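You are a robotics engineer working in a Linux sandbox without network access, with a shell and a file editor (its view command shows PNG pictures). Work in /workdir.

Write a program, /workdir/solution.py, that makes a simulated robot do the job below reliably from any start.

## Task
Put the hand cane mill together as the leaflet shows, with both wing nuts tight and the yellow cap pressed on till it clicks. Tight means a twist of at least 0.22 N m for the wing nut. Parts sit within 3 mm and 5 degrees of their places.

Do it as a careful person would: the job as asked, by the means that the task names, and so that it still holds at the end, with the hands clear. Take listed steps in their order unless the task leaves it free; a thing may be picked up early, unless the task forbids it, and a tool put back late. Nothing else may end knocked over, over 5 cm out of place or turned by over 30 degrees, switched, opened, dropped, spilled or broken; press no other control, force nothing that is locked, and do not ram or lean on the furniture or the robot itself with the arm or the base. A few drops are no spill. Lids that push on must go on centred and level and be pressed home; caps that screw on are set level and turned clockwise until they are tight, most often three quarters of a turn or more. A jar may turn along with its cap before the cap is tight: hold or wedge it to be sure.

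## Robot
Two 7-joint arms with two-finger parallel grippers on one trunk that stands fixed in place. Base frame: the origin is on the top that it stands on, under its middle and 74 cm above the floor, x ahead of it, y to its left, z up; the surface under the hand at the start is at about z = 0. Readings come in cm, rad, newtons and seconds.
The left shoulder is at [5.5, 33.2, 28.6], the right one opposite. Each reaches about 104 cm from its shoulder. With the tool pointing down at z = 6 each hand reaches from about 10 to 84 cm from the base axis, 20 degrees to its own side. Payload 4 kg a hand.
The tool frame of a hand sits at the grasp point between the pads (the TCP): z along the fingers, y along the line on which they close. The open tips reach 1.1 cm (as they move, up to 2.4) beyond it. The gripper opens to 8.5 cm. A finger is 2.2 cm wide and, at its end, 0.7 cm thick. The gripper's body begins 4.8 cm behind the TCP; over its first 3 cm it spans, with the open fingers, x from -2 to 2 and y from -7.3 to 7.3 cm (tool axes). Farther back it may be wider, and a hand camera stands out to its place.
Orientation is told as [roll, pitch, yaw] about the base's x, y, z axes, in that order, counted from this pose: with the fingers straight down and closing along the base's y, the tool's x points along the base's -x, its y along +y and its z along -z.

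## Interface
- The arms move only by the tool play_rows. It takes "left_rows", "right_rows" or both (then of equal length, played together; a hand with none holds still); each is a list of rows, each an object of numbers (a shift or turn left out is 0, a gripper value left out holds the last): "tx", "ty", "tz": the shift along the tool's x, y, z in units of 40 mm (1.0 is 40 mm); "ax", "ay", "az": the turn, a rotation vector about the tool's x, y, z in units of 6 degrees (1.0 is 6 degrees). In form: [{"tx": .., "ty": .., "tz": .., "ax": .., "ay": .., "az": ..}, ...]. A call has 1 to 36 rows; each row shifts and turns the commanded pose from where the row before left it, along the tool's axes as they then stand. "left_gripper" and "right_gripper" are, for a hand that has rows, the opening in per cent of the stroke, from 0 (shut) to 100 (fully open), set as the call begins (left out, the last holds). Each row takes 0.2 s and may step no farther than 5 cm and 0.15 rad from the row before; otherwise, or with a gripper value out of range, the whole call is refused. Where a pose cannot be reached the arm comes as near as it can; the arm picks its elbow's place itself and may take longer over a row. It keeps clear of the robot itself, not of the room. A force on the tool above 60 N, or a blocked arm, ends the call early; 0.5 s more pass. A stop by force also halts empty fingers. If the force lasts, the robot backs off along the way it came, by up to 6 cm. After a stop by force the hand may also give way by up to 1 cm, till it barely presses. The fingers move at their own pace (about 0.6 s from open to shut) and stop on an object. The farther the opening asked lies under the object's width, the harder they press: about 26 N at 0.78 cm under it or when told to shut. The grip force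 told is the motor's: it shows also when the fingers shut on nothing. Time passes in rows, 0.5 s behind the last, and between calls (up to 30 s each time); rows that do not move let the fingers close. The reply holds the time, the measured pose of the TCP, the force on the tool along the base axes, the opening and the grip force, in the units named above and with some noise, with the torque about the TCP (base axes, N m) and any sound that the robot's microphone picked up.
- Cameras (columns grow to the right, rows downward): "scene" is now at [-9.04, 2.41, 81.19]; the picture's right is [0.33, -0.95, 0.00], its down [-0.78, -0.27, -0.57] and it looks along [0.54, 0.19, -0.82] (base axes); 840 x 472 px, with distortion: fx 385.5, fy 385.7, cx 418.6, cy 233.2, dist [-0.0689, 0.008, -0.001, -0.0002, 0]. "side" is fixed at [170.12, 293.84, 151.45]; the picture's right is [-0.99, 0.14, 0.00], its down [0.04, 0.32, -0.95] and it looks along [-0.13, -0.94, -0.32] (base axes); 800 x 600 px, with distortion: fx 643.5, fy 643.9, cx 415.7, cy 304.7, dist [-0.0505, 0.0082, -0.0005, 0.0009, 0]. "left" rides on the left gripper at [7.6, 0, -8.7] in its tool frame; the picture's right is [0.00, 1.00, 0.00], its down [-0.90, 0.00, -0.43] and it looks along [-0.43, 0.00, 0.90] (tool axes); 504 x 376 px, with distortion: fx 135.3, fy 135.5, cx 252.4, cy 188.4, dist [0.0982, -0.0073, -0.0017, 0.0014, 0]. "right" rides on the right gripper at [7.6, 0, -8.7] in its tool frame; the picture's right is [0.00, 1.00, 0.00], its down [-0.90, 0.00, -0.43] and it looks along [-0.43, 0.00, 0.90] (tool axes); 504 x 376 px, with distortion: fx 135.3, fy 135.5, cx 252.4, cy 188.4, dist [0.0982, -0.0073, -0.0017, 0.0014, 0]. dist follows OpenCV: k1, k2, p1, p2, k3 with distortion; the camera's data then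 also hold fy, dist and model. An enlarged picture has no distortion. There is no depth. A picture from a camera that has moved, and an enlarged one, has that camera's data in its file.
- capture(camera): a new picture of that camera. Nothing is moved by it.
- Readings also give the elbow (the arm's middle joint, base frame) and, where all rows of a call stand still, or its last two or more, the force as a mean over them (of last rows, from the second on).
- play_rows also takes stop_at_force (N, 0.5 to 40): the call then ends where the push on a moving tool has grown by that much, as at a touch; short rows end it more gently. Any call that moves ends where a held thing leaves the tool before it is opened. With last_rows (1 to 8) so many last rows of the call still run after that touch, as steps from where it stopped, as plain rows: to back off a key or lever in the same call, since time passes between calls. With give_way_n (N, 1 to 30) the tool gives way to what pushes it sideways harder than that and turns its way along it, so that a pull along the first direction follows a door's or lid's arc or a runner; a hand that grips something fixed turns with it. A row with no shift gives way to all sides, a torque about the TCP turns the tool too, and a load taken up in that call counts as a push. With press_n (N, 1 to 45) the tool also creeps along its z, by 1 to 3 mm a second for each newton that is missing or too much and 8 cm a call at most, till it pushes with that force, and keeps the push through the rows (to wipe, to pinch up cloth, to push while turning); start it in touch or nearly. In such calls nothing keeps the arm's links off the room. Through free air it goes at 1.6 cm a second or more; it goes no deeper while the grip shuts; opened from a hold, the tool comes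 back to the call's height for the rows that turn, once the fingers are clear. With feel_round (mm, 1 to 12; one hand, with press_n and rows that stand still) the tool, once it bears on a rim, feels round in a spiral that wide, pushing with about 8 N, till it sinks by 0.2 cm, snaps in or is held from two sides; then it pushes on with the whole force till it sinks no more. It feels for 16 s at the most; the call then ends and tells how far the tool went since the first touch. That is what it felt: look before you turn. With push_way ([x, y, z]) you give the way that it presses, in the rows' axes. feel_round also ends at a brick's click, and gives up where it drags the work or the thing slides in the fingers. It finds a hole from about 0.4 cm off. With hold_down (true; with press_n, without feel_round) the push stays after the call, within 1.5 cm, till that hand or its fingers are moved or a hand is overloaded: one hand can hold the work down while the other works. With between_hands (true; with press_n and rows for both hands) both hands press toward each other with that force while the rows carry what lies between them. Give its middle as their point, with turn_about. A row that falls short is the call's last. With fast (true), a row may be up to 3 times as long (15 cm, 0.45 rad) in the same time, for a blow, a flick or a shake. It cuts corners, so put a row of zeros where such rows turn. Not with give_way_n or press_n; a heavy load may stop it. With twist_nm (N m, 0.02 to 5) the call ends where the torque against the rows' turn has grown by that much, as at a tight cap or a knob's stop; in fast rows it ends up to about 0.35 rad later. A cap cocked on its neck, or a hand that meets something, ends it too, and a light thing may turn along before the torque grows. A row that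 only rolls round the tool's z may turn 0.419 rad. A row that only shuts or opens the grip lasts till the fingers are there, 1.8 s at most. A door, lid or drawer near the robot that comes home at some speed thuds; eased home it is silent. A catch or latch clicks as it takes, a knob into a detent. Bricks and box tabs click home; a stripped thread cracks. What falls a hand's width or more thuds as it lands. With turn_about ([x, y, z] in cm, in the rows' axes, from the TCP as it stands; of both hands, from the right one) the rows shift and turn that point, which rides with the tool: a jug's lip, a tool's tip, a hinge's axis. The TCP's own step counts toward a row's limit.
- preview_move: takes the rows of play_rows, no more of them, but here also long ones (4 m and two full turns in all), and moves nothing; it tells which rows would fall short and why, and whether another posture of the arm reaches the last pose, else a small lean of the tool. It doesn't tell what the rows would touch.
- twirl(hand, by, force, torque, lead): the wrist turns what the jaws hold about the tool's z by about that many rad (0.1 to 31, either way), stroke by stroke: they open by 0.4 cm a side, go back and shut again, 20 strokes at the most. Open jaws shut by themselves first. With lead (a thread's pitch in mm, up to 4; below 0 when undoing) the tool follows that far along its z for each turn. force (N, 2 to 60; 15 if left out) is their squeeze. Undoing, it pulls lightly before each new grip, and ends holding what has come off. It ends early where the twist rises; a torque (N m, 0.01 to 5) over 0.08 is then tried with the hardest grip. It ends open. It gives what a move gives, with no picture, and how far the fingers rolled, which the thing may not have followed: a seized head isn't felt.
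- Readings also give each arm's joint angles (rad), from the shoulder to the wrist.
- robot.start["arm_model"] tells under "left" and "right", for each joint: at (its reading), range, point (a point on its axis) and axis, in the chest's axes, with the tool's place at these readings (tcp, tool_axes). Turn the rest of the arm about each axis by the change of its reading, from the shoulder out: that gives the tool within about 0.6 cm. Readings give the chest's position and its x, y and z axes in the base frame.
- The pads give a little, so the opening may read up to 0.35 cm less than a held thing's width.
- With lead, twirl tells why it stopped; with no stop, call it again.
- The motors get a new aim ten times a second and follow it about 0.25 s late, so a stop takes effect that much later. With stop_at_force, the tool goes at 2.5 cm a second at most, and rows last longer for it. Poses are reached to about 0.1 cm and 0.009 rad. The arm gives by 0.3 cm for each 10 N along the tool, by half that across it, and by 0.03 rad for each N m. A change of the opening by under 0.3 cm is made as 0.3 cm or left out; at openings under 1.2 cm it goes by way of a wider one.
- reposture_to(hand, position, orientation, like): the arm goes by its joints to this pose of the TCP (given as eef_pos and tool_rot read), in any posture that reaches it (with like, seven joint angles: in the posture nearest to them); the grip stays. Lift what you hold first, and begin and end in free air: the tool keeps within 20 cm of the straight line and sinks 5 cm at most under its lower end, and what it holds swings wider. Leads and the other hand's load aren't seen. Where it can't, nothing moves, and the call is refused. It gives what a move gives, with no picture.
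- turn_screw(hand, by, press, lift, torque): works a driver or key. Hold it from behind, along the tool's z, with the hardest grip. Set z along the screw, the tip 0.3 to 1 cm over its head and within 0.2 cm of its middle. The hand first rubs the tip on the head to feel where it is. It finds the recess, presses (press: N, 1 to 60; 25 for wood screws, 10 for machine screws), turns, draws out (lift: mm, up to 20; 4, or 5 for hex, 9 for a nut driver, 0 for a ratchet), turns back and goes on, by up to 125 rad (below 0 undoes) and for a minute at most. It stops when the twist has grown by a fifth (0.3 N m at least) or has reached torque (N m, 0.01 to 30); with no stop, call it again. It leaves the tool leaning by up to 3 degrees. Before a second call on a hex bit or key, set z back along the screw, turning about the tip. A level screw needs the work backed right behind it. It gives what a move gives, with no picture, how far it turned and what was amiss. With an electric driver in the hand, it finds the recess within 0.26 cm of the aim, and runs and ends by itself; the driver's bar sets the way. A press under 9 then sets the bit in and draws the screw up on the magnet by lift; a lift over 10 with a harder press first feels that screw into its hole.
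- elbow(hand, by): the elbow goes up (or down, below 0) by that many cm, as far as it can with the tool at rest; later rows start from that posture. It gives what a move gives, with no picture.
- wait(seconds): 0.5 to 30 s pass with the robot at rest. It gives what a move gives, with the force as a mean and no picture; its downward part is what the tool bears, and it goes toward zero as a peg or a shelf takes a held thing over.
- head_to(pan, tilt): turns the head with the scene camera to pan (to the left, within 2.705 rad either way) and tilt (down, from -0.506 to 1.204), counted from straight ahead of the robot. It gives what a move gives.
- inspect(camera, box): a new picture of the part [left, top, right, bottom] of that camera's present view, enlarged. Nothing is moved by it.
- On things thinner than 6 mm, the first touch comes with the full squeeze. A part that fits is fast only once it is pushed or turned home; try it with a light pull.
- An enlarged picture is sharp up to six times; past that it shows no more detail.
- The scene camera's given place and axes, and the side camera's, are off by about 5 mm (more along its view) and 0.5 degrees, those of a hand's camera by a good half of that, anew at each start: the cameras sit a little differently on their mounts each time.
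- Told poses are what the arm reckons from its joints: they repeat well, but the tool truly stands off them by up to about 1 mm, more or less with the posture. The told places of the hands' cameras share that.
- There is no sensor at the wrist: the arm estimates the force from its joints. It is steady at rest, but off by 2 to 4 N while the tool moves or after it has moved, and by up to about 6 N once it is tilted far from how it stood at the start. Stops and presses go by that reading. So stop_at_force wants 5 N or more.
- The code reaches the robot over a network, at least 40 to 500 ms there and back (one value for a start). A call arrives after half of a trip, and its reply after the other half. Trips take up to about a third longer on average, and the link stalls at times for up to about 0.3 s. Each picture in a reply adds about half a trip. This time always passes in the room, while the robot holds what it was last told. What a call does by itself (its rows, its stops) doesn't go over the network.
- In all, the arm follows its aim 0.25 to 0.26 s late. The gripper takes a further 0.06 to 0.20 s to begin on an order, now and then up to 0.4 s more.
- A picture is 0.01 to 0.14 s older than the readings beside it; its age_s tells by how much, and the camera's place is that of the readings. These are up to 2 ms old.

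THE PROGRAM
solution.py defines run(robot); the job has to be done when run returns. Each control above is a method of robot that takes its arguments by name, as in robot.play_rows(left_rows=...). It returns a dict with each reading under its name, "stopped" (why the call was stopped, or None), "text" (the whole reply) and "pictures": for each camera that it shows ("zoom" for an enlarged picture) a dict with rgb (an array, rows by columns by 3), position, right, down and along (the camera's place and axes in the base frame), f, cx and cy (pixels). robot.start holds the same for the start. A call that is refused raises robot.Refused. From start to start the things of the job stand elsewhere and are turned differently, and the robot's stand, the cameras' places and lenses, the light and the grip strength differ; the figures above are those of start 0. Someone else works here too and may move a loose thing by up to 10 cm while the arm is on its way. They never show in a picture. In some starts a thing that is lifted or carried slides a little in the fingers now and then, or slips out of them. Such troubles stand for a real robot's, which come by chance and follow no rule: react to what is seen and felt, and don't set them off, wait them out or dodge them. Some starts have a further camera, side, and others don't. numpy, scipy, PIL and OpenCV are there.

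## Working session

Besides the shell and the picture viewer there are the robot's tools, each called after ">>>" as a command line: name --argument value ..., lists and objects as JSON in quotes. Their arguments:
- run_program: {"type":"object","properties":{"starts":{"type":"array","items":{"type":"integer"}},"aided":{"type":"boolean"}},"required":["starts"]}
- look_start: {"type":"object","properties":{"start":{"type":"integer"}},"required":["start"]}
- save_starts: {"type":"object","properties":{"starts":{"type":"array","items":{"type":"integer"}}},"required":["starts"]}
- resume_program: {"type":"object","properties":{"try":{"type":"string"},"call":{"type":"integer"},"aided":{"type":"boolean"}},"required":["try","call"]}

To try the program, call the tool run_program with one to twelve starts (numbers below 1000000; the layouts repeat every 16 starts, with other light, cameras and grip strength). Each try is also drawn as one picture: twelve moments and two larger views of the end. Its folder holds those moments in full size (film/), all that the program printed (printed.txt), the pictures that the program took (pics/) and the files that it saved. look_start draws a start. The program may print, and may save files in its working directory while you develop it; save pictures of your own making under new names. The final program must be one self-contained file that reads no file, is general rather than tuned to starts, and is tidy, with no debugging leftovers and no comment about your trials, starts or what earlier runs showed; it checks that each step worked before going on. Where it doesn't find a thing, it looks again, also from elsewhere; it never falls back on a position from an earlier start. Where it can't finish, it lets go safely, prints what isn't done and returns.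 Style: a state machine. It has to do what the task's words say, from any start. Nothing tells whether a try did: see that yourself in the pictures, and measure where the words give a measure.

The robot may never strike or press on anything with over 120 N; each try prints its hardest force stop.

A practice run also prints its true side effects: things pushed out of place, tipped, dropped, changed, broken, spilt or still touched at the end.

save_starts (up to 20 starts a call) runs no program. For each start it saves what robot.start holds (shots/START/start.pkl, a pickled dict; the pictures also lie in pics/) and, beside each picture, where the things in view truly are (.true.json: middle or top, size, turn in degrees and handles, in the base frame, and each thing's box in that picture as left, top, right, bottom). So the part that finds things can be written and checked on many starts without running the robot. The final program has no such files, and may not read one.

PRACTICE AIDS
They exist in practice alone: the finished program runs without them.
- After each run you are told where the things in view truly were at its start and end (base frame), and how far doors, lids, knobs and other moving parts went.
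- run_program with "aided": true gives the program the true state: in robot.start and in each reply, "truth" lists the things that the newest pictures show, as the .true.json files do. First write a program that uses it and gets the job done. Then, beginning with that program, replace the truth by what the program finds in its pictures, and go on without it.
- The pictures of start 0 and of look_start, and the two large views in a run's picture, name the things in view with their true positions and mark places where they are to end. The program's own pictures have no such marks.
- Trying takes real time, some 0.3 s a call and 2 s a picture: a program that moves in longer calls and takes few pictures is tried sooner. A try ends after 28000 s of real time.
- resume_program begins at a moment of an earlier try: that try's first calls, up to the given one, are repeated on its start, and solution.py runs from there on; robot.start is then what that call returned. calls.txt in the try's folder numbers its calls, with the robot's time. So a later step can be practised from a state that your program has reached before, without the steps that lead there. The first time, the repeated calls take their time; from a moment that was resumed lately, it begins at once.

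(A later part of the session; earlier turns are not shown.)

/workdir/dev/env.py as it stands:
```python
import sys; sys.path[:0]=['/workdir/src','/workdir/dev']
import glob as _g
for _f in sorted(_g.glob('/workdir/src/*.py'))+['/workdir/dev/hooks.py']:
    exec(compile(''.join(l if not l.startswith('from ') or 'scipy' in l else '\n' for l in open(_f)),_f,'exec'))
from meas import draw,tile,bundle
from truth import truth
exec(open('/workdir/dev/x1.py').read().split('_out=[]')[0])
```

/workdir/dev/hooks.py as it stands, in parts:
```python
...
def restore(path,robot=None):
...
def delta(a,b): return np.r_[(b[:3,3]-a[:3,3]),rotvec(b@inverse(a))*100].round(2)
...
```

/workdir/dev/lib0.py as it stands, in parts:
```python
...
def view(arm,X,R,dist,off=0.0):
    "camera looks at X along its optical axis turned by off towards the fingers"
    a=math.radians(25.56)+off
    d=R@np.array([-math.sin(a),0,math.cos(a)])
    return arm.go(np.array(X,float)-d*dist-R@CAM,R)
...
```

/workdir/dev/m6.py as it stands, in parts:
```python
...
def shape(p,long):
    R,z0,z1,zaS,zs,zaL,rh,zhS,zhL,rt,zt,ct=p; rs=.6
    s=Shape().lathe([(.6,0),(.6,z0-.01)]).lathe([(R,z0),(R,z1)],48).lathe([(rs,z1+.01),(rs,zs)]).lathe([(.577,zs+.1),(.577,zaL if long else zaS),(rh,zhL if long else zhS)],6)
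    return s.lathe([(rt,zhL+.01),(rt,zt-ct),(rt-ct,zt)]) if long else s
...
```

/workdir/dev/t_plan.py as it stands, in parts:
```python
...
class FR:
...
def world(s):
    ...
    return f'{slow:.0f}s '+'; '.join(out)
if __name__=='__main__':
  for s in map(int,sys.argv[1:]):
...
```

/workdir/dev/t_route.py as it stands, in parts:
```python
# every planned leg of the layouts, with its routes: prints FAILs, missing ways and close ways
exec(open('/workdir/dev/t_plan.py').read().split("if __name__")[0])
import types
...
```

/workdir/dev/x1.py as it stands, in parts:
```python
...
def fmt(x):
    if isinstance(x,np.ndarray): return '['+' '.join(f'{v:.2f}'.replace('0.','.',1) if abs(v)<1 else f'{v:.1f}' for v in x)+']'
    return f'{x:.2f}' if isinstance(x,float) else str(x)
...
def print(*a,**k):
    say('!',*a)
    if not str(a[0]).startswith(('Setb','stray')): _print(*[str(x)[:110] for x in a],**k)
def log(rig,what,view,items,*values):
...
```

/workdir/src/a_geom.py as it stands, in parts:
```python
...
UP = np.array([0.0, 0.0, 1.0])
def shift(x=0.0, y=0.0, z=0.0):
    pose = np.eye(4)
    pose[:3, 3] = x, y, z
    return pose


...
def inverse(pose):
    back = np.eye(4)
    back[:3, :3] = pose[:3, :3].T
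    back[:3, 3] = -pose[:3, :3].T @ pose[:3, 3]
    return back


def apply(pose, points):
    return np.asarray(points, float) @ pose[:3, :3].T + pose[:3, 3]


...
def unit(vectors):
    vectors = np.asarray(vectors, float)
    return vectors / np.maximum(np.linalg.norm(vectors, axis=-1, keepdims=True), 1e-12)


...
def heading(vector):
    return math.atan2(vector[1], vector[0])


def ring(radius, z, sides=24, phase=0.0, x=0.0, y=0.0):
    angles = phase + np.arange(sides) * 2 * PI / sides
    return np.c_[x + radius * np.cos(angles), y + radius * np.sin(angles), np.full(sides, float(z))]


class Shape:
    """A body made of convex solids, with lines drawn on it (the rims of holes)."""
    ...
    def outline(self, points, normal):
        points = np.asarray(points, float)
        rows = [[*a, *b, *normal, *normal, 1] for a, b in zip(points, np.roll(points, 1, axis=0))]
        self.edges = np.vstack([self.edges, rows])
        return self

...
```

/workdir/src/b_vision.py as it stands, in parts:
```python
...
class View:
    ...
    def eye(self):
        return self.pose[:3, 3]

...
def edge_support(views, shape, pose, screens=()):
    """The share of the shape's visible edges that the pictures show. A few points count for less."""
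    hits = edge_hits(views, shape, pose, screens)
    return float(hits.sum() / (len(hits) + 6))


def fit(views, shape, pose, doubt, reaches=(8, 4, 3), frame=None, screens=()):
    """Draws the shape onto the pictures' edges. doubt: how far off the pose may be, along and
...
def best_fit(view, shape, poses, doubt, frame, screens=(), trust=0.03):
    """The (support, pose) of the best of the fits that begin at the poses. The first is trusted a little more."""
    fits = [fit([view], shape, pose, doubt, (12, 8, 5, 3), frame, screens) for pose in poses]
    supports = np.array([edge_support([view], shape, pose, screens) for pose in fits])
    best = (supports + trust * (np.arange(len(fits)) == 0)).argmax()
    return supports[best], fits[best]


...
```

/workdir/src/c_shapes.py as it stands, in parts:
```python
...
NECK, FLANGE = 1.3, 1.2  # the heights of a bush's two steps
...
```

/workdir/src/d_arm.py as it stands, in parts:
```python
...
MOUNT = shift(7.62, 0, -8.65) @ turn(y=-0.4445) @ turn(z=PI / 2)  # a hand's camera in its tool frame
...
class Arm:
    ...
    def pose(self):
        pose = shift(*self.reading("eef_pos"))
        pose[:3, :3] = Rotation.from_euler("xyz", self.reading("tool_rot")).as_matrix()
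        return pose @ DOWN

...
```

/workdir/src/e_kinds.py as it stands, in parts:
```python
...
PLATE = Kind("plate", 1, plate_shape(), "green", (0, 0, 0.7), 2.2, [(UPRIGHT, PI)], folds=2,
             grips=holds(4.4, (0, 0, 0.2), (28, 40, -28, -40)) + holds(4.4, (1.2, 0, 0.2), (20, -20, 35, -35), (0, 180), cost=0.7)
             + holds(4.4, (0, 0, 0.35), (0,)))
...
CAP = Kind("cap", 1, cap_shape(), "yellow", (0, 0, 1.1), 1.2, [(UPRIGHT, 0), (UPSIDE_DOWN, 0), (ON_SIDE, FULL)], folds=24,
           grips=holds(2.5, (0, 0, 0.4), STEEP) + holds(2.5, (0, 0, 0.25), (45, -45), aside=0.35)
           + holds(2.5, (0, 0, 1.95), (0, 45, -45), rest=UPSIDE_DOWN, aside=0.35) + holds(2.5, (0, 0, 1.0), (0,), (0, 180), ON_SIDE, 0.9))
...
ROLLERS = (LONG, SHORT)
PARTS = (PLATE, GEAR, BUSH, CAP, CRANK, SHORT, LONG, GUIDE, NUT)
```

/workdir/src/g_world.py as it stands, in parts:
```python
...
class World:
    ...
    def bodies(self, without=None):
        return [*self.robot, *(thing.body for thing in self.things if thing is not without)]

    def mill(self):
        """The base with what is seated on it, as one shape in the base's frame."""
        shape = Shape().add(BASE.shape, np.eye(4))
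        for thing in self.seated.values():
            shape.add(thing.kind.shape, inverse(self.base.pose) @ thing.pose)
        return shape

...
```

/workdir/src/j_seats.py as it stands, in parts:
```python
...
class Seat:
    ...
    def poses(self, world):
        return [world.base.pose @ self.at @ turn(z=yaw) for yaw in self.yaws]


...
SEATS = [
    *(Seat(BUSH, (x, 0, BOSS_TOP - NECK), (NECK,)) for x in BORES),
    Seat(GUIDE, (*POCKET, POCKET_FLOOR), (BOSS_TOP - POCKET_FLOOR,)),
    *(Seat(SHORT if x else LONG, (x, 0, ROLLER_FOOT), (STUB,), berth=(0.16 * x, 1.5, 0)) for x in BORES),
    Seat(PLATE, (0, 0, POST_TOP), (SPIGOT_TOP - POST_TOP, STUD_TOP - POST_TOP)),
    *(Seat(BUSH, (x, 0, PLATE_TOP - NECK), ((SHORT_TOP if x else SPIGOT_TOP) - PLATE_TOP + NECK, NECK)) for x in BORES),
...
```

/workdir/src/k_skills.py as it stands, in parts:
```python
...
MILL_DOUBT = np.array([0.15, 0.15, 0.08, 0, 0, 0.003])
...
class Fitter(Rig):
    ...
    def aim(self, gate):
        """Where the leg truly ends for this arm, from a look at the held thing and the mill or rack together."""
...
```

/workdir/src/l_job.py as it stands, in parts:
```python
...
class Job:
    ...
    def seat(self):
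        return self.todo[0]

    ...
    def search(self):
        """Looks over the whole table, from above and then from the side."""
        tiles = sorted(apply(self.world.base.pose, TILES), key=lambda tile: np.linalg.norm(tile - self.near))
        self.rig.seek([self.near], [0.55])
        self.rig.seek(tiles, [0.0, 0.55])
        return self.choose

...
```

View /workdir/runs/052_start48/film.png

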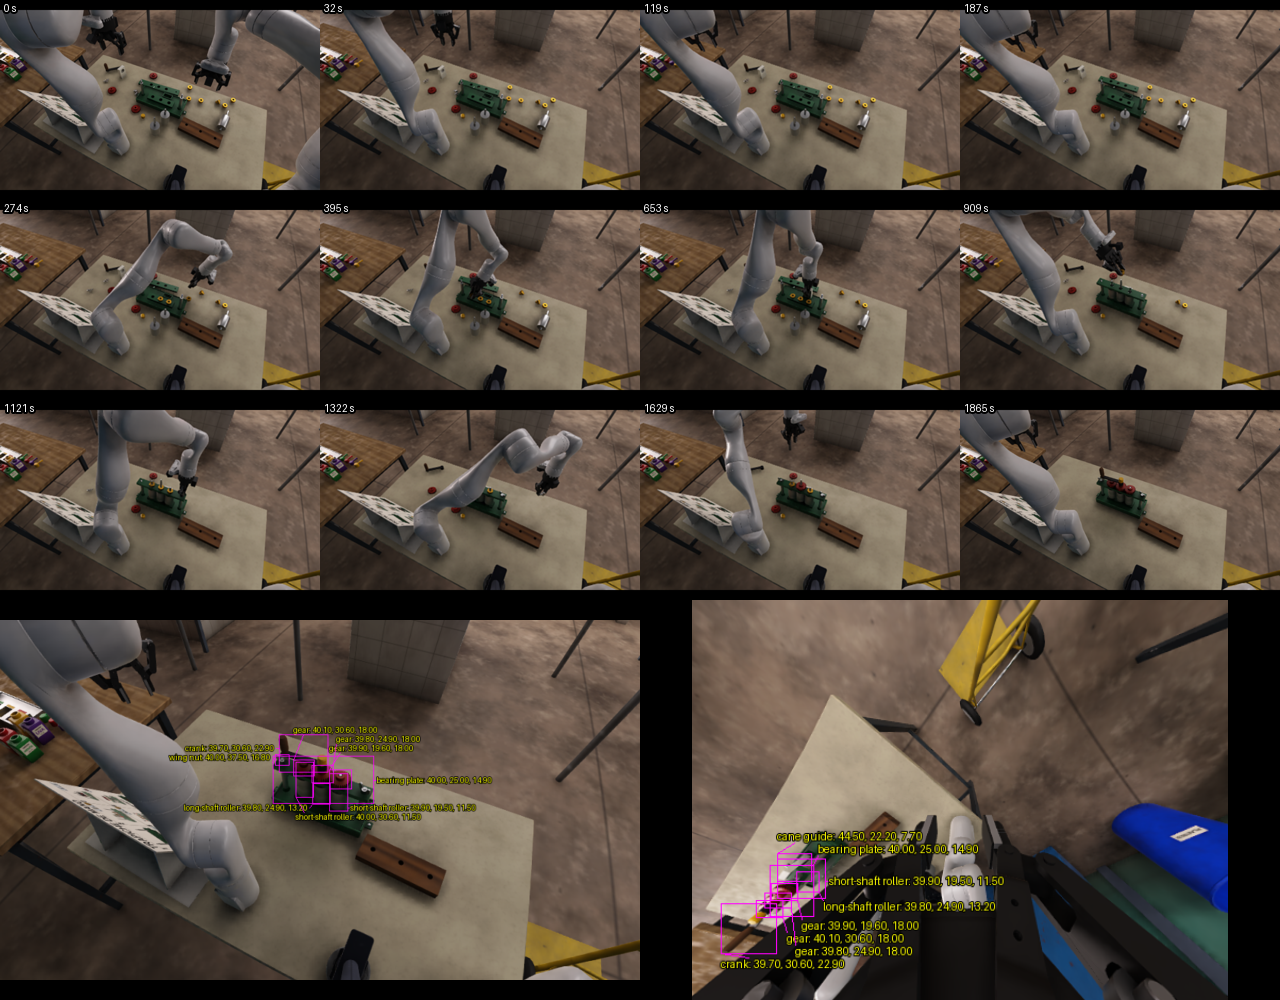

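```bash
cd /workdir; awk '$1>=121 && $1<=156' runs/052_start48/log.txt | cut -c1-125 | sed 's/it sank and bears again, or is held from two/SANK/' ; awk '$1>=226 && $1<=247' runs/052_start48/log.txt | cut -c1-125| grep -v review| sed 's/it sank and bears again, or is held from two/SANK/'
```

```text
121 seek 0.00 [59.5 11.8 .00] []
121 CHOOSE 2 bush 0.24 ('bush', '[50.1 9.5 1.5]', 'left', False, 20, 0, None) 284.70
124 sight 0.88 [-.17 .04 .00 .00 .00 .00]
125 down [.02 .05 .01 -.00 .19 .16]
128 check 0.88 [-.00 .04 -.05 .53 -.35 -1.1] 3.20 -0.60
131 check 0.91 [.01 .00 -.00 .11 .15 -.07] 3.20 2.60
131 aim 0.73 [-.35 .24 -.24 -.00 .00 .09]
132 line 1 [-.03 -.01 .02 -.01 .03 -.13]
133 lower True 1.48
134 feel SANK  [-.03 -.03 .28 -.84 -1.6 -.53]
135 check 0.90 [-.10 .00 -.25 -.41 15.1 -.19] 3.20 1.10
136 level [.00 .00 .00 -11.9 -11.9 .00] [-.01 .02 .06 .17 -.01 .47]
137 lower True 0.62
138 feel SANK  [.26 -.20 .63 -1.2 -.87 -.07]
139 check 0.92 [.00 -.00 -.00 -.54 -1.3 .06] 3.20 1.70
140 lower True 0.64
141 feel SANK  [.19 -.28 .60 .70 -.01 1.9]
142 check 0.92 [-.00 -.00 .00 -.07 -.00 -.03] 3.20 2.20
143 lower True 0.60
144 feel SANK  [.22 -.16 .61 -.51 -.76 2.5]
145 check 0.92 [-.00 -.00 .00 -.14 .16 .07] 3.20 1.20
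147 check 0.89 [-.05 -.00 .07 -.30 -.69 -.74] 3.20 -1.10
147 aim 0.76 [-.31 .23 -.12 -.00 -.00 .42]
148 line 1 [-.02 -.00 .01 -.31 -.20 .30]
149 lower True 0.44
150 feel SANK  [.14 -.20 .44 1.6 .99 -.43]
151 check 0.91 [.06 .00 -.08 -.11 -1.9 .51] 3.20 3.00
152 level [.00 .00 .00 2.8 2.6 -.00] [.03 -.04 -.00 -.02 .28 .13]
153 lower True 0.48
154 feel SANK  [.22 -.22 .47 -1.2 -.56 -.32]
155 check 0.92 [-.01 -.00 .01 -.06 -1.3 .41] 3.20 2.30
156 lower True 0.46
226 sight 0.88 [-.02 -.00 .00 -.00 -.00 .00]
229 CHOOSE 2 bush 0.24 ('bush', '[26.4 49.8 1.5]', 'left', False, 20, 0, None) 580.80
232 sight 0.91 [.03 .03 .00 -.00 .00 .00]
233 down [.05 -.04 .05 -.10 .17 -.10]
236 check 0.88 [-.00 .06 .01 .26 -.08 -.82] 2.96 -1.70
239 check 0.90 [.00 -.00 .00 .00 .05 -.14] 2.96 1.80
239 aim 0.71 [-.23 .29 -.19 -.00 .00 .42]
240 line 1 [-.02 -.04 .02 -.14 -.15 -.17]
241 lower True 1.46
242 feel SANK  [.10 -.24 .14 -.04 .26 -.23]
243 check 0.92 [.03 .00 -.07 .01 .54 -.16] 2.96 2.10
244 lower True 0.20
247 sits 0.95 [.13 -.34 .25 -.41 .02 1.1]
247 CHOOSE 3 cane guide 0.03 ('cane guide', '[50.3 60.0 4.5]', 'left', False, 0, 0, None) 617.20
```

```bash
cd /workdir; cat > /tmp/t.py <<'E'
exec(open('/workdir/dev/t_plan.py').read().split("if __name__")[0])
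d='/workdir/runs/052_start48'
job=restore(d+'/job121.pkl',FR(0)); W=job.world; end=SEATS[2].poses(W)[0]
print(fmt(W.base.middle),heading(W.base.pose[:3,0]))
for k in (131,147,239):
    view,((shape,found),body)=restore(f'{d}/{k}_aim.pkl'); screens=[body,*W.robot]; pose=W.base.pose
    for p in [pose,*(place for _, place in search(view, shape, [pose], 0.6, screens=screens))]:
        for reaches in ((12,8,5,3),(8,5,3)):
            f=fit([view],shape,p,MILL_DOUBT,reaches,shift(*end[:3,3]),screens)
            print(k,fmt((p-pose)[:3,3]),round(edge_support([view],shape,p,screens),2),'->',fmt(delta(end,f@inverse(pose)@end)),round(edge_support([view],shape,f,screens),2))
E
python3 /tmp/t.py; grep -E " aim " runs/052_start48/log.txt | cut -d' ' -f1,3-6 | tr '\n' ';'; grep survey runs/052_start48/log.txt
```

```text
[41.0 24.9 2.5] 1.5665706763753597
131 [.00 .00 .00] 0.17 -> [-.35 .24 -.24 -.00 .00 .09] 0.73
131 [.00 .00 .00] 0.17 -> [-.35 .24 -.24 -.00 .00 .06] 0.73
131 [-.20 .13 .00] 0.58 -> [-.36 .24 -.24 -.00 .00 .05] 0.73
131 [-.20 .13 .00] 0.58 -> [-.36 .24 -.25 -.00 .00 .05] 0.73
147 [.00 .00 .00] 0.16 -> [-.31 .23 -.12 -.00 -.00 .42] 0.76
147 [.00 .00 .00] 0.16 -> [-.32 .23 -.12 -.00 .00 .40] 0.76
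147 [-.20 .20 .00] 0.55 -> [-.32 .23 -.13 -.00 .00 .39] 0.76
147 [-.20 .20 .00] 0.55 -> [-.32 .23 -.13 -.00 .00 .39] 0.76
239 [.00 .00 .00] 0.18 -> [-.23 .29 -.19 -.00 .00 .42] 0.71
239 [.00 .00 .00] 0.18 -> [-.23 .29 -.20 -.00 .00 .41] 0.71
239 [-.13 .20 .00] 0.6 -> [-.23 .29 -.20 -.00 .00 .39] 0.72
239 [-.13 .20 .00] 0.6 -> [-.24 .29 -.20 -.00 .00 .35] 0.72
86 0.94 [-.09 .11 -.02;106 0.72 [-.11 .10 -.01;131 0.73 [-.35 .24 -.24;147 0.76 [-.31 .23 -.12;164 0.80 [-.38 .30 -.10;174 0.80 [-.37 .30 -.15;189 0.80 [-.37 .31 -.15;205 0.82 [-.38 .31 -.13;239 0.71 [-.23 .29 -.19;257 0.78 [-.12 .15 -.05;278 0.83 [-.02 -.02 .00;294 0.85 [-.05 .12 -.07;313 0.94 [-.11 .08 .05;328 0.72 [-.04 -.00 -.09;348 0.76 [.11 -.11 -.01;352 0.75 [-.02 .02 .07;373 0.76 [-.14 .01 .13;376 0.64 [-.08 .05 -.05;391 0.74 [-.18 -.04 .14;394 0.75 [-.16 .06 -.03;409 0.67 [-.17 .00 .01;415 0.62 [-.15 .05 .03;463 0.75 [-.24 .01 -.08;575 0.88 [-.12 -.02 -.11;657 0.74 [-.10 .05 .04;678 0.75 [-.17 -.03 .04;699 0.79 [-.10 .03 .04;714 0.77 [-.22 .03 .16;753 0.62 [-.26 .06 .05;49 survey 13 18 [] [0.95, 0.93]
```

View /workdir/runs/052_start48/131_aim.jpg

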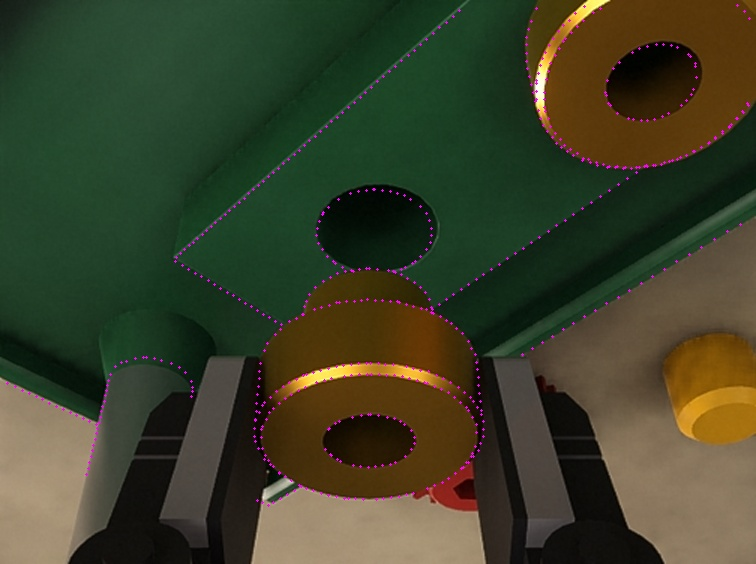

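```bash
cd /workdir; cat > /tmp/t.py <<'E'
exec(open('/workdir/dev/t_plan.py').read().split("if __name__")[0])
d='/workdir/runs/052_start48'
job=restore(d+'/job121.pkl',FR(0)); W=job.world; end=SEATS[2].poses(W)[0]
D=np.array([.3,.3,.3,0,0,0])
for k in (131,147,205):
    view,((shape,found),body)=restore(f'{d}/{k}_aim.pkl'); screens=[body,*W.robot]; off=found@inverse(W.base.pose)
    print(k,'eye',fmt(view.eye-end[:3,3]),view.focal)
    for name,s,p in (('base',*W.base.body),('bush',*W.seated[SEATS[0]].body),('bore',Shape().outline(ring(1.03,NECK),UP),end)):
        for start in (np.eye(4),off):
            f=fit([view],s,start@p,D,(12,8,5,3),shift(*end[:3,3]),screens+W.bodies()[3:]*0)
            print('  ',name,fmt((f-p)[:3,3]),round(edge_support([view],s,f,screens),2),end='')
        print()
for a in job.rig.arms: print(fmt(delta(MOUNT,a.mount)))
E
python3 /tmp/t.py
```

```text
131 eye [7.7 -7.8 13.3] 623.9
   base [-.24 .06 -.11] 0.72   base [-.23 .06 -.11] 0.73
   bush [-.13 .13 .07] 0.94   bush [-.13 .13 .07] 0.94
   bore [-.08 -.09 .13] 0.92   bore [-.09 -.08 .12] 0.92
147 eye [8.1 -8.1 10.2] 676.6
   base [-.21 .03 -.05] 0.71   base [-.19 .03 -.05] 0.72
   bush [-.17 .16 .01] 0.94   bush [-.17 .16 .01] 0.94
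   bore [-.05 -.09 .12] 0.87   bore [-.06 -.09 .11] 0.87
205 eye [8.5 -8.4 8.7] 683.8
   base [-.34 .17 -.09] 0.72   base [-.22 .07 -.02] 0.71
   bush [-.20 .21 .03] 0.96   bush [-.21 .21 .02] 0.96
   bore [-.05 -.08 .14] 0.9   bore [-.05 -.08 .14] 0.9
[.09 .08 -.63 -.30 -.36 -.21]
[-.30 .10 .19 -.17 .02 .39]
```

```bash
cd /workdir; sed -n '/^class Shape/,$p' src/a_geom.py; sed -n '/    def trace/,/^$/p' src/b_vision.py
```

```text
class Shape:
    """A body made of convex solids, with lines drawn on it (the rims of holes)."""

    def __init__(self):
        self.solids = []
        self.corners = []
        self.edges = np.zeros((0, 13))  # two ends, the normals of both faces, sharp or not

    @property
    def girth(self):
        """Roughly the body's size."""
        return float(np.linalg.norm(np.ptp(np.vstack(self.corners), axis=0)))

    def hull(self, points, drawn=True):
        points = np.asarray(points, float)
        hull = ConvexHull(points)
        planes = hull.equations
        self.solids.append(planes[np.unique(planes.round(4) + 0.0, axis=0, return_index=True)[1]])
        self.corners.append(points[hull.vertices])
        rows = []
        for i, (triangle, neighbours) in enumerate(zip(hull.simplices, hull.neighbors)):
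            for k, j in enumerate(neighbours):
                bend = planes[i, :3] @ planes[j, :3]
                if drawn and i < j and bend < 0.99999:
                    a, b = points[np.delete(triangle, k)]
                    rows.append([*a, *b, *planes[i, :3], *planes[j, :3], bend < 0.8])
        if rows:
            self.edges = np.vstack([self.edges, rows])
        return self

    def box(self, xs, ys, zs, drawn=True):
        return self.hull([(x, y, z) for x in xs for y in ys for z in zs], drawn)

    def lathe(self, profile, sides=24, drawn=True, **place):
        """A convex solid of revolution about z from its (radius, z) profile."""
        return self.hull(np.vstack([ring(r, z, sides, **place) for r, z in profile]), drawn)

    def outline(self, points, normal):
        points = np.asarray(points, float)
        rows = [[*a, *b, *normal, *normal, 1] for a, b in zip(points, np.roll(points, 1, axis=0))]
        self.edges = np.vstack([self.edges, rows])
        return self

    def add(self, other, pose):
        """Takes in another body that stands at that pose."""
        self.solids += [planes @ inverse(pose) for planes in other.solids]
        self.corners += [apply(pose, corners) for corners in other.corners]
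        ends = apply(pose, other.edges[:, :6].reshape(-1, 3)).reshape(-1, 6)
        normals = (other.edges[:, 6:12].reshape(-1, 3) @ pose[:3, :3].T).reshape(-1, 6)
        self.edges = np.vstack([self.edges, np.c_[ends, normals, other.edges[:, 12]]])
        return self

    def cloud(self, spacing):
        """Its corners, and points spread over its faces."""
        points = []
        for corners in self.corners:
            for a, b, c in corners[ConvexHull(corners).simplices]:
                count = math.ceil(np.linalg.norm([b - a, c - a, c - b], axis=1).max() / spacing)
                points += [a + (b - a) * i / count + (c - a) * j / count for i in range(count + 1) for j in range(count + 1 - i)]
        points = np.vstack([*self.corners, points])
        return points[np.unique(np.round(points / spacing), axis=0, return_index=True)[1]]

    def hides(self, eye, points, skin=0.03):
        """Which points this body hides from the eye (both in its own frame)."""
        hidden = np.zeros(len(points), bool)
        for planes in self.solids:
            start = planes[:, :3] @ eye + planes[:, 3] + skin
            rate = (points - eye) @ planes[:, :3].T
            rate[np.abs(rate) < 1e-9] = 1e-9
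            crossing = -start / rate
            enters = np.where(rate < 0, crossing, 0).max(1)
            leaves = np.where(rate > 0, crossing, 1).min(1)
            hidden |= enters < leaves
        return hidden

    def seen_edges(self, eye, spacing):
        """Points and directions along the edges that face the eye, spaced by that angle."""
        a, b = self.edges[:, 0:3], self.edges[:, 3:6]
        sight = eye - a
        first = (self.edges[:, 6:9] * sight).sum(1) > 0
        second = (self.edges[:, 9:12] * sight).sum(1) > 0
        shows = (first != second) | (first & (self.edges[:, 12] > 0))
        a, along, sight = a[shows], (b - a)[shows], sight[shows]
        lengths = np.linalg.norm(np.cross(along, sight), axis=1) / (sight ** 2).sum(1) + 1e-9
        ends = np.cumsum(lengths)
        at = np.arange(spacing / 2, ends[-1] if len(ends) else 0, spacing)
        edge = np.searchsorted(ends, at)
        points = a[edge] + along[edge] * (1 - (ends[edge] - at) / lengths[edge])[:, None]
        return points, unit(along[edge])


def around(points, reach):
    """The points, each shifted by reach along and against the three axes."""
    return (np.reshape(points, (-1, 1, 3)) + reach * np.vstack([np.eye(3), -np.eye(3)])).reshape(-1, 3)
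    def trace(self, shape, pose, spacing=4.0, screens=()):
        """The shape's visible edge points in the base frame, their pixels and their normals there."""
        points, along = shape.seen_edges(apply(inverse(pose), self.eye), spacing / self.focal)
        points, along = apply(pose, points), along @ pose[:3, :3].T
        free = self.clear(points, [(shape, pose), *screens])
        points, along = points[free], along[free]
        pixels = self.pixels(points)
        tangents = unit(self.pixels(points + 0.01 * along) - pixels)
        return points, pixels, tangents[:, ::-1] * (1, -1)
```

```bash
cd /workdir; cat > dev/t_aim.py <<'E'
exec(open('/workdir/dev/t_plan.py').read().split("if __name__")[0])
import glob,re,copy,collections,pickle
def near(shape,point,reach):
    part=copy.copy(shape); part.edges=shape.edges[(np.linalg.norm(shape.edges[:,:6].reshape(-1,2,3)-point,axis=2)<reach).all(1)]; return part
vec=lambda l:np.array([float(x) for x in re.search(r'\[(.*?)\]',l).group(1).split()])
R=collections.defaultdict(list)
for d in sorted(glob.glob('/workdir/runs/045*')+glob.glob('/workdir/runs/05[02]*')):
    L=open(d+'/log.txt').read().splitlines(); idx=[i for i,l in enumerate(L) if ' CHOOSE ' in l]+[len(L)]
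    for i,j in zip(idx,idx[1:]):
        B=L[i:j]; aims=[l for l in B if ' aim ' in l]; sits=[l for l in B if ' sits ' in l]
        if not aims or not sits or any('Setback' in l for l in B) or not B[0].split(')')[0].endswith('None'): continue
        n=int(B[0].split()[0]); s=int(B[0].split()[2]); seat=SEATS[s]
        if seat.kind is PLATE or float(sits[-1].split()[2])<0.7: continue
        job=restore(f'{d}/job{n:03d}.pkl',FR(int(d.split('start')[1])%16)); W=job.world; end=seat.poses(W)[0]
        truth=vec(aims[-1])[:3]+vec(sits[-1])[:3]
        view,((shape,found),body)=restore(f'{d}/{int(aims[-1].split()[0]):03d}_aim.pkl'); screens=[body,*W.robot]
        if seat.kind is CAP and '052' in d: shape,pose=W.mill(),W.base.pose; found=best_fit(view,shape,[pose,*(p for _,p in search(view,shape,[pose],0.6,screens=screens))],MILL_DOUBT,shift(*end[:3,3]),screens)[1]
        pose=W.base.pose; frame=shift(*end[:3,3]); off=lambda f:(f@inverse(pose)@end-end)[:3,3]
        row=[off(found)-truth]
        row.append(off(best_fit(view,shape,[pose,found],MILL_DOUBT*(1,1,.25,1,1,1),frame,screens)[1])-truth)
        for reach,dz in ((3.2,.08),(3.2,.02),(4.5,.04)):
            part=near(shape,apply(inverse(pose)@end,(0,0,min(seat.gates[-1],1.5))),reach)
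            ray=unit(end[:3,3]-view.eye); start=shift(*(-ray*off(found)[2]/ray[2]))@found
            f=fit([view],part,start,np.array([.15,.15,dz,0,0,0]),(8,5,3),frame,screens)
            row.append(off(f)-truth)
        R[f'{s:02d}' if s>=14 and 0 else seat.kind.name+('T' if s in(8,9,10) else '')].append(row)
pickle.dump(dict(R),open('/tmp/aim.pkl','wb'))
for k,v in R.items():
    e=np.linalg.norm(np.array(v)[:,:,:2],axis=2); print(f'{k:13s}',len(v),'rms',fmt(np.sqrt((e**2).mean(0))),'p90',fmt(np.percentile(e,90,axis=0)),'max',fmt(e.max(0)))
E
time python3 dev/t_aim.py
```

```text
bush          72 rms [.10 .09 .15 .09 .11] p90 [.12 .11 .21 .12 .13] max [.36 .37 .39 .39 .39]
cane guide    24 rms [.08 .09 .10 .10 .07] p90 [.11 .12 .14 .14 .11] max [.20 .22 .25 .25 .15]
long roller   24 rms [.09 .09 .15 .15 .13] p90 [.13 .13 .24 .24 .18] max [.15 .14 .29 .29 .25]
short roller  47 rms [.07 .07 .11 .12 .10] p90 [.10 .10 .18 .18 .15] max [.15 .15 .25 .25 .20]
bushT         69 rms [.11 .11 .13 .12 .12] p90 [.20 .18 .20 .19 .18] max [.34 .33 .34 .28 .35]
wing nut      44 rms [.08 .08 .08 .08 .08] p90 [.13 .13 .13 .12 .12] max [.18 .17 .15 .17 .17]
gear          63 rms [.07 .07 .08 .08 .08] p90 [.11 .11 .12 .12 .12] max [.16 .15 .17 .17 .18]
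crank         21 rms [.11 .11 .14 .14 .15] p90 [.16 .16 .21 .22 .23] max [.18 .17 .28 .28 .30]
cap           20 rms [.14 .13 .14 .15 .13] p90 [.24 .24 .21 .21 .22] max [.29 .29 .31 .31 .30]
real	2m1.301s
user	3m32.312s
sys	0m1.370s
```

```bash
cd /workdir; awk '$1>=404 && $1<=450' runs/052_start55/log.txt | cut -c1-125 | sed 's/it sank and bears again, or is held from two/SANK/' | grep -v review; grep -B3 -A2 "lies another way" runs/052_start49/log.txt | cut -c1-120 | head -14
```

```text
405 sight 0.84 [-.05 -.00 -.00 .00 .00 .61]
406 down [.04 -.08 .07 -.49 -.50 -.54]
409 check 0.80 [.02 .03 .03 -.34 -.14 -.10] 1.68 -0.30
412 check 0.81 [.00 .00 -.01 .95 1.3 1.1] 1.68 0.10
412 aim 0.79 [.02 -.10 -.32 -.00 -.00 .22]
413 line 1 [-.02 .04 .02 .41 -.45 .83]
414 lower True 1.05
415 feel SANK  [-.03 .11 1.0 -1.0 -1.2 1.1]
416 check 0.80 [-.06 .01 -.03 1.2 1.8 .14] 1.68 0.70
417 lower True 1.05
418 feel SANK  [-.02 .07 1.0 -1.1 -.20 .90]
419 check 0.82 [-.01 .00 -.03 -.23 1.4 .82] 1.68 0.30
420 lower True 1.06
421 feel SANK  [-.04 .08 1.0 1.5 -.00 .43]
422 check 0.81 [.01 .01 -.02 -.81 -1.0 2.4] 1.68 0.00
423 lower True 1.06
424 feel SANK  [-.03 .08 1.0 -.13 -1.6 -1.3]
425 check 0.83 [-.02 .01 -.02 .90 1.0 3.4] 1.68 0.60
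427 pull None [-.01 -.02 .81 .00 .00 .20] [.00 .30 -.10]
430 lower True 0.98
433 sight 0.83 [-.00 -.00 .00 -.00 -.00 6.8]
436 CHOOSE 12 wing nut 1.03 ('wing nut', '[44.2 -5.0 1.3]', 'left', False, 0, 0, None) 1134.60
439 sight 0.84 [.04 .02 .00 -.00 .00 .75]
440 down [.01 .00 -.02 .74 -.45 -.22]
443 check 0.81 [.01 .03 .02 .69 .07 .40] 1.68 -1.30
447 check 0.87 [-.00 -.01 .01 .65 .54 -.34] 1.68 -0.70
447 aim 0.74 [-.15 -.05 -.04 -.00 .00 .77]
448 line 1 [.00 -.03 .02 -.39 -.37 .16]
449 lower True 0.80
255 CHOOSE 8 bush 1.57 ('bush', '[33.4 -20.4 1.5]', 'right', False, 40, 0, None) 580.50
260 sight 0.52 [.23 -.25 -.00 -.00 -.00 .00]
260 other 0.90 None [-.01 -.06 -.16 -.05 .40 .15]
! Setback: the bush lies another way
260 CHOOSE 8 bush 1.57 ('bush', '[13.3 -23.2 1.5]', 'left', False, 40, 0, None) 596.40
265 sight 0.80 [-.21 -.14 .00 -.00 .00 -.00]
--
302 CHOOSE 10 bush 7.12 ('bush', '[23.4 -27.8 1.0]', 'right', False, 40, 1, 3) 689.00
307 sight 0.58 [.24 .11 .00 .00 -.00 .00]
307 other 0.88 None [.01 -.08 -.14 -.04 -.35 1.4]
! Setback: the bush lies another way
307 CHOOSE 10 bush 7.11 ('bush', '[23.4 -27.9 .86]', 'right', False, 40, None, 3) 705.40
310 sight 0.81 [.02 .01 -.01 -.20 -.11 .42]
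--
```

```bash
cd /workdir; cat src/f_find.py
```

```text
from e_kinds import *  # DEV


# ----------------------------------------------------------------------------------------------
# Finding things in pictures
# ----------------------------------------------------------------------------------------------
LIKELY, SURE = 0.36, 0.55  # scores of agreement


def colours(view, region):
    """Masks of the parts' colours in the region, told apart from the table's, which fills most of it."""
    logs = np.log(cv2.GaussianBlur(view.smooth, (0, 0), 1.0) + 4)
    tones = np.dstack([logs[..., 0] - logs[..., 1], logs[..., 2] - logs[..., 1], logs[..., 1]])
    samples = tones[::4, ::4][region[::4, ::4]]
    table = np.array([0.09, -0.19, 0])
    for near in (0.3, 0.15, 0.08):
        close = np.abs(samples - table)[:, :2].max(1) < near
        table = np.median(samples[close], 0) if close.any() else table
    red, blue, light = np.moveaxis(tones - table, 2, 0)
    grey = (np.abs(red + 0.05) < 0.2) & (blue - red > 0.085)
    masks = dict(red=(red > 0.62) & (blue > -0.3), yellow=(blue < -0.5) & (red > 0.05), green=red < -0.35,
                 brown=(red > 0.25) & (red < 0.62) & (blue > -0.5) & (blue < -0.05),
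                 table=(np.abs(red) < 0.12) & (np.abs(blue) < 0.13) & (light > -0.75),
                 black=grey & (light < -0.9), pale=grey & (light > -1.0) | (np.abs(red) < 0.2) & (blue > -0.1) & (light > 0.55))
    return {name: mask & region for name, mask in masks.items()}


def prepare(view, area):
    """Notes the colours in the part of the view that shows the area (a shape and its pose) unhidden."""
    view.region = view.cover(*area)
    for screen in view.screens:
        view.region &= ~view.cover(*screen, 3)
    view.colours = colours(view, view.region)
    return view


def agreement(views, thing, screens=()):
    """How well the thing's edges and colour show, from 0 to 1, in the two views that show it best."""
    scores = []
    for view in views:
        inside = view.cover(*thing.body)
        if not view.clear(thing.middle[None])[0] or (inside & view.region).sum() < max(30, 0.35 * inside.sum()):
            continue
        around = view.cover(*thing.body, 2 + round(0.25 * thing.kind.spot * view.scale(thing.middle))) & ~inside
        mask = view.colours[thing.kind.colour]
        colour = min(1, mask[inside & view.region].mean() / thing.kind.fill) * (1 - 0.8 * mask[around].sum() / (around.sum() + 1))
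        colour *= min(1, 0.4 + 3 * view.colours["table"][around].sum() / (around.sum() + 1))
        whole = view.holds(view.pixels(apply(thing.pose, thing.kind.corners))).mean()
        scores.append(edge_support([view], *thing.body, screens) * colour * (0.5 + 0.5 * whole))
    best = sorted(scores, reverse=True)[:2] or [0.0]
    return max(0.9 * best[0] if len(best) < 2 else 0.7 * best[0] + 0.3 * best[1], 0.8 * best[0])


def showing(views, thing):
    return [view for view in views if view.holds(view.pixels(thing.middle), -thing.kind.radius * view.scale(thing.middle))]


def refit(views, thing):
    near = showing(views, thing)
    thing.pose = fit(near, *thing.body, thing.doubt, (6, 4, 3), shift(*thing.middle))
    thing.score = agreement(near, thing)
    return thing


def closest_fit(view, thing, poses, span, screens, keep=5):
    """The thing where its edges fit best, tried where it is and within span of the poses. Its score is their support."""
    shape = thing.kind.shape
    poses = [thing.pose, *(pose for _, pose in search(view, shape, poses, span, keep=keep, screens=screens))]
    support, pose = best_fit(view, shape, poses, thing.doubt, shift(*thing.middle), screens)
    return Thing(thing.kind, pose, thing.rest, support)


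def other_ways(view, thing, span, screens):
    """The best reading of the thing if it may lie in any way. One that leans has to fit clearly better."""
    kind, middle, readings = thing.kind, shift(*thing.middle), []
    for rest in range(len(kind.rests)):
        poses = [shift(*thing.middle[:2]) @ pose for pose in kind.turns(rest, min(0.26, 0.75 / kind.spread(rest)))]
        readings.append(closest_fit(view, Thing(kind, poses[0], rest), poses, span, screens))
    tilts = np.vstack([np.zeros(3), *(ring(angle, 0, 12) for angle in (0.25, 0.5, 0.8))])
    for start in (thing, max(readings, key=lambda reading: reading.score)):
        poses = [moved(start.pose, (0, 0, 0, *tilt), middle) for tilt in tilts]
        poses = [shift(z=-apply(pose, kind.corners)[:, 2].min()) @ pose for pose in poses]
        readings.append(closest_fit(view, Thing(kind, start.pose, None), poses, span, screens, 8))
    return max(readings, key=lambda reading: reading.score - 0.12 * (reading.rest is None))


def guesses(view, kind, pixel, mask):
    """The ways in which a thing of this kind could make the patch of the mask at that pixel."""
    found = []
    patch = np.argwhere(mask)[:, ::-1]
    for rest, (pose, _) in enumerate(kind.rests):
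        level = apply(pose, kind.middle)[2]
        spread = kind.spread(rest)
        middle, reach = pixel, spread * view.scale(view.on_level(pixel, level))
        for _ in range(4):
            near = patch[np.linalg.norm(patch - middle, axis=1) < reach]
            middle = near.mean(0) if len(near) else middle
        place = shift(*view.on_level(middle, level)[:2])
        span = max(1.5, 0.5 * spread, 0.25 * kind.radius)
        poses = [place @ turned for turned in kind.turns(rest, min(0.26, 0.75 / spread))]
        for score, best in search(view, kind.shape, poses, span, keep=2, apart=0.3):
            if score > 0.12:
                found.append(refit([view], Thing(kind, best, rest)))
    return found


def overlap(one, other):
    """Whether two things would stand in each other."""
    apart = np.linalg.norm(one.middle - other.middle)
    if not 1.0 < apart < one.kind.radius + other.kind.radius:
        return apart <= 1.0
    middle, prints = min(one, other, key=lambda thing: thing.kind.radius).middle, np.zeros((2, 160, 160), np.uint8)
    for footprint, thing in zip(prints, (one, other)):
        for corners in thing.kind.shape.corners:
            cv2.fillConvexPoly(footprint, cv2.convexHull(((apply(thing.pose, corners) - middle)[:, :2] * 5 + 80).astype(np.int32)), 1)
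    return prints.all(0).sum() > 0.4 * prints.sum((1, 2)).min()


def candidates(view, views, kinds, known=()):
    """The likely readings of the view's coloured patches that the known things leave unexplained, fitted to all views."""
    found = []
    for colour in dict.fromkeys(kind.colour for kind in kinds):
        alike = [kind for kind in kinds if kind.colour == colour]
        size = min(kind.spot for kind in alike) * view.scale(view.on_level(view.size / 2, 0))
        mask, fresh = view.colours[colour].astype(np.uint8), [*known, *found]
        for _ in range(14):
            for thing in fresh:
                if thing.score > SURE:
                    mask[view.cover(*thing.body, 4)] = 0
            fill = cv2.GaussianBlur(mask.astype(np.float32), (0, 0), 0.9 * size)
            if fill.max() < 0.13:
                break
            pixel = np.array(np.unravel_index(fill.argmax(), fill.shape)[::-1])
            tried = sorted((guess for kind in alike for guess in guesses(view, kind, pixel, mask)), key=lambda guess: -guess.score)
            cv2.circle(mask, pixel.tolist(), int(1.8 * size), 0, -1)
            fresh = [refit(views, guess) for guess in tried[:6] if guess.score > max(0.25, 0.6 * tried[0].score)]
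            found += fresh
    return found


def rivals(thing, pool):
    """The readings of the thing's place that agree with the pictures nearly as well as it does."""
    return [other for other in pool if other.score > 0.8 * thing.score and overlap(thing, other)]


def family(kind):
    """The rollers count as one kind till they are compared."""
    return SHORT if kind is LONG else kind


def choose(views, pool, wanted, known=()):
    """The things of the wanted kinds (one entry for each thing) that the pool of readings holds.
    Of rival readings the one wins that explains the most edges."""
    wanted, found = [family(kind) for kind in wanted], []
    pool = sorted((thing for thing in pool if thing.score > LIKELY), key=lambda thing: -thing.score)
    while pool := [thing for thing in pool if family(thing.kind) in wanted and not any(overlap(thing, other) for other in [*known, *found])]:
        near = showing(views, pool[0])
        found.append(max(rivals(pool[0], pool), key=lambda thing: (edge_hits(near, *thing.body) - 0.5).sum()))
        wanted.remove(family(found[-1].kind))
    return found


def differ(one, other):
    """Whether two readings tell of different things, or of one that lies another way."""
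    if family(one.kind) is not family(other.kind) or one.rest != other.rest:
        return True
    return one.period >= PI and abs(wrap(rotvec(one.pose @ inverse(other.pose))[2], one.period)) > 0.4


def longness(views, roller, screens=()):
    """How much better the long roller's shaft explains the edges there than the short one's."""
    long, short = ((edge_hits(views, kind.shape, roller.pose, screens) - 0.4).sum() for kind in (LONG, SHORT))
    return long - short
```

```bash
cd /workdir; cat > dev/t_sight.py <<'E'
exec(open('/workdir/dev/t_plan.py').read().split("if __name__")[0])
import glob,collections
R=collections.defaultdict(list)
for d in sorted(glob.glob('/workdir/runs/05[02]*')):
    W=world(int(d.split('start')[1])%16)
    for f in sorted(glob.glob(d+'/*_sight.pkl')):
        view,((shape,pose),)=restore(f)
        kind=[k for k in PARTS if k.shape is shape][0]; m=apply(pose,kind.middle)
        t=min((t for t in W.loose if t.kind is kind),key=lambda t:np.linalg.norm(t.middle-m))
        if np.linalg.norm(t.middle-m)>0.6 or kind in ROLLERS or kind is PLATE: continue
        row=[]
        for dz in (0,.02,.04,.1):
            s,p=best_fit(view,shape,[pose],t.doubt+(0,0,dz,0,0,0),shift(*m))
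            e=apply(p,kind.middle)-t.middle; row.append([s,np.linalg.norm(e[:2]),e[2]])
        R[kind.name].append(row)
for k,v in R.items():
    v=np.array(v); print(f'{k:11s}',len(v),'sup min',fmt(v[:,:,0].min(0)),'mean',fmt(v[:,:,0].mean(0)),'lat rms',fmt(np.sqrt((v[:,:,1]**2).mean(0))),'max',fmt(v[:,:,1].max(0)),'z max',fmt(np.abs(v[:,:,2]).max(0)))
E
python3 dev/t_sight.py
```

```text
bush        97 sup min [.01 .01 .01 .01] mean [.83 .86 .86 .86] lat rms [.12 .09 .09 .09] max [.33 .23 .22 .22] z max [.15 .15 .15 .17]
cane guide  16 sup min [.74 .80 .85 .85] mean [.88 .91 .92 .93] lat rms [.09 .09 .10 .11] max [.15 .19 .22 .22] z max [.00 .09 .19 .25]
wing nut    32 sup min [.30 .30 .30 .31] mean [.75 .77 .78 .78] lat rms [.16 .14 .15 .17] max [.31 .32 .33 .37] z max [.06 .14 .20 .26]
gear        46 sup min [.79 .79 .79 .79] mean [.89 .90 .90 .90] lat rms [.17 .16 .16 .16] max [.57 .57 .57 .57] z max [.00 .07 .10 .12]
crank       14 sup min [.86 .85 .86 .85] mean [.88 .89 .89 .89] lat rms [.10 .10 .10 .10] max [.18 .18 .18 .18] z max [.00 .06 .11 .13]
cap         14 sup min [.02 .02 .02 .02] mean [.81 .81 .81 .81] lat rms [.11 .11 .11 .11] max [.20 .20 .20 .20] z max [.00 .04 .06 .07]
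```

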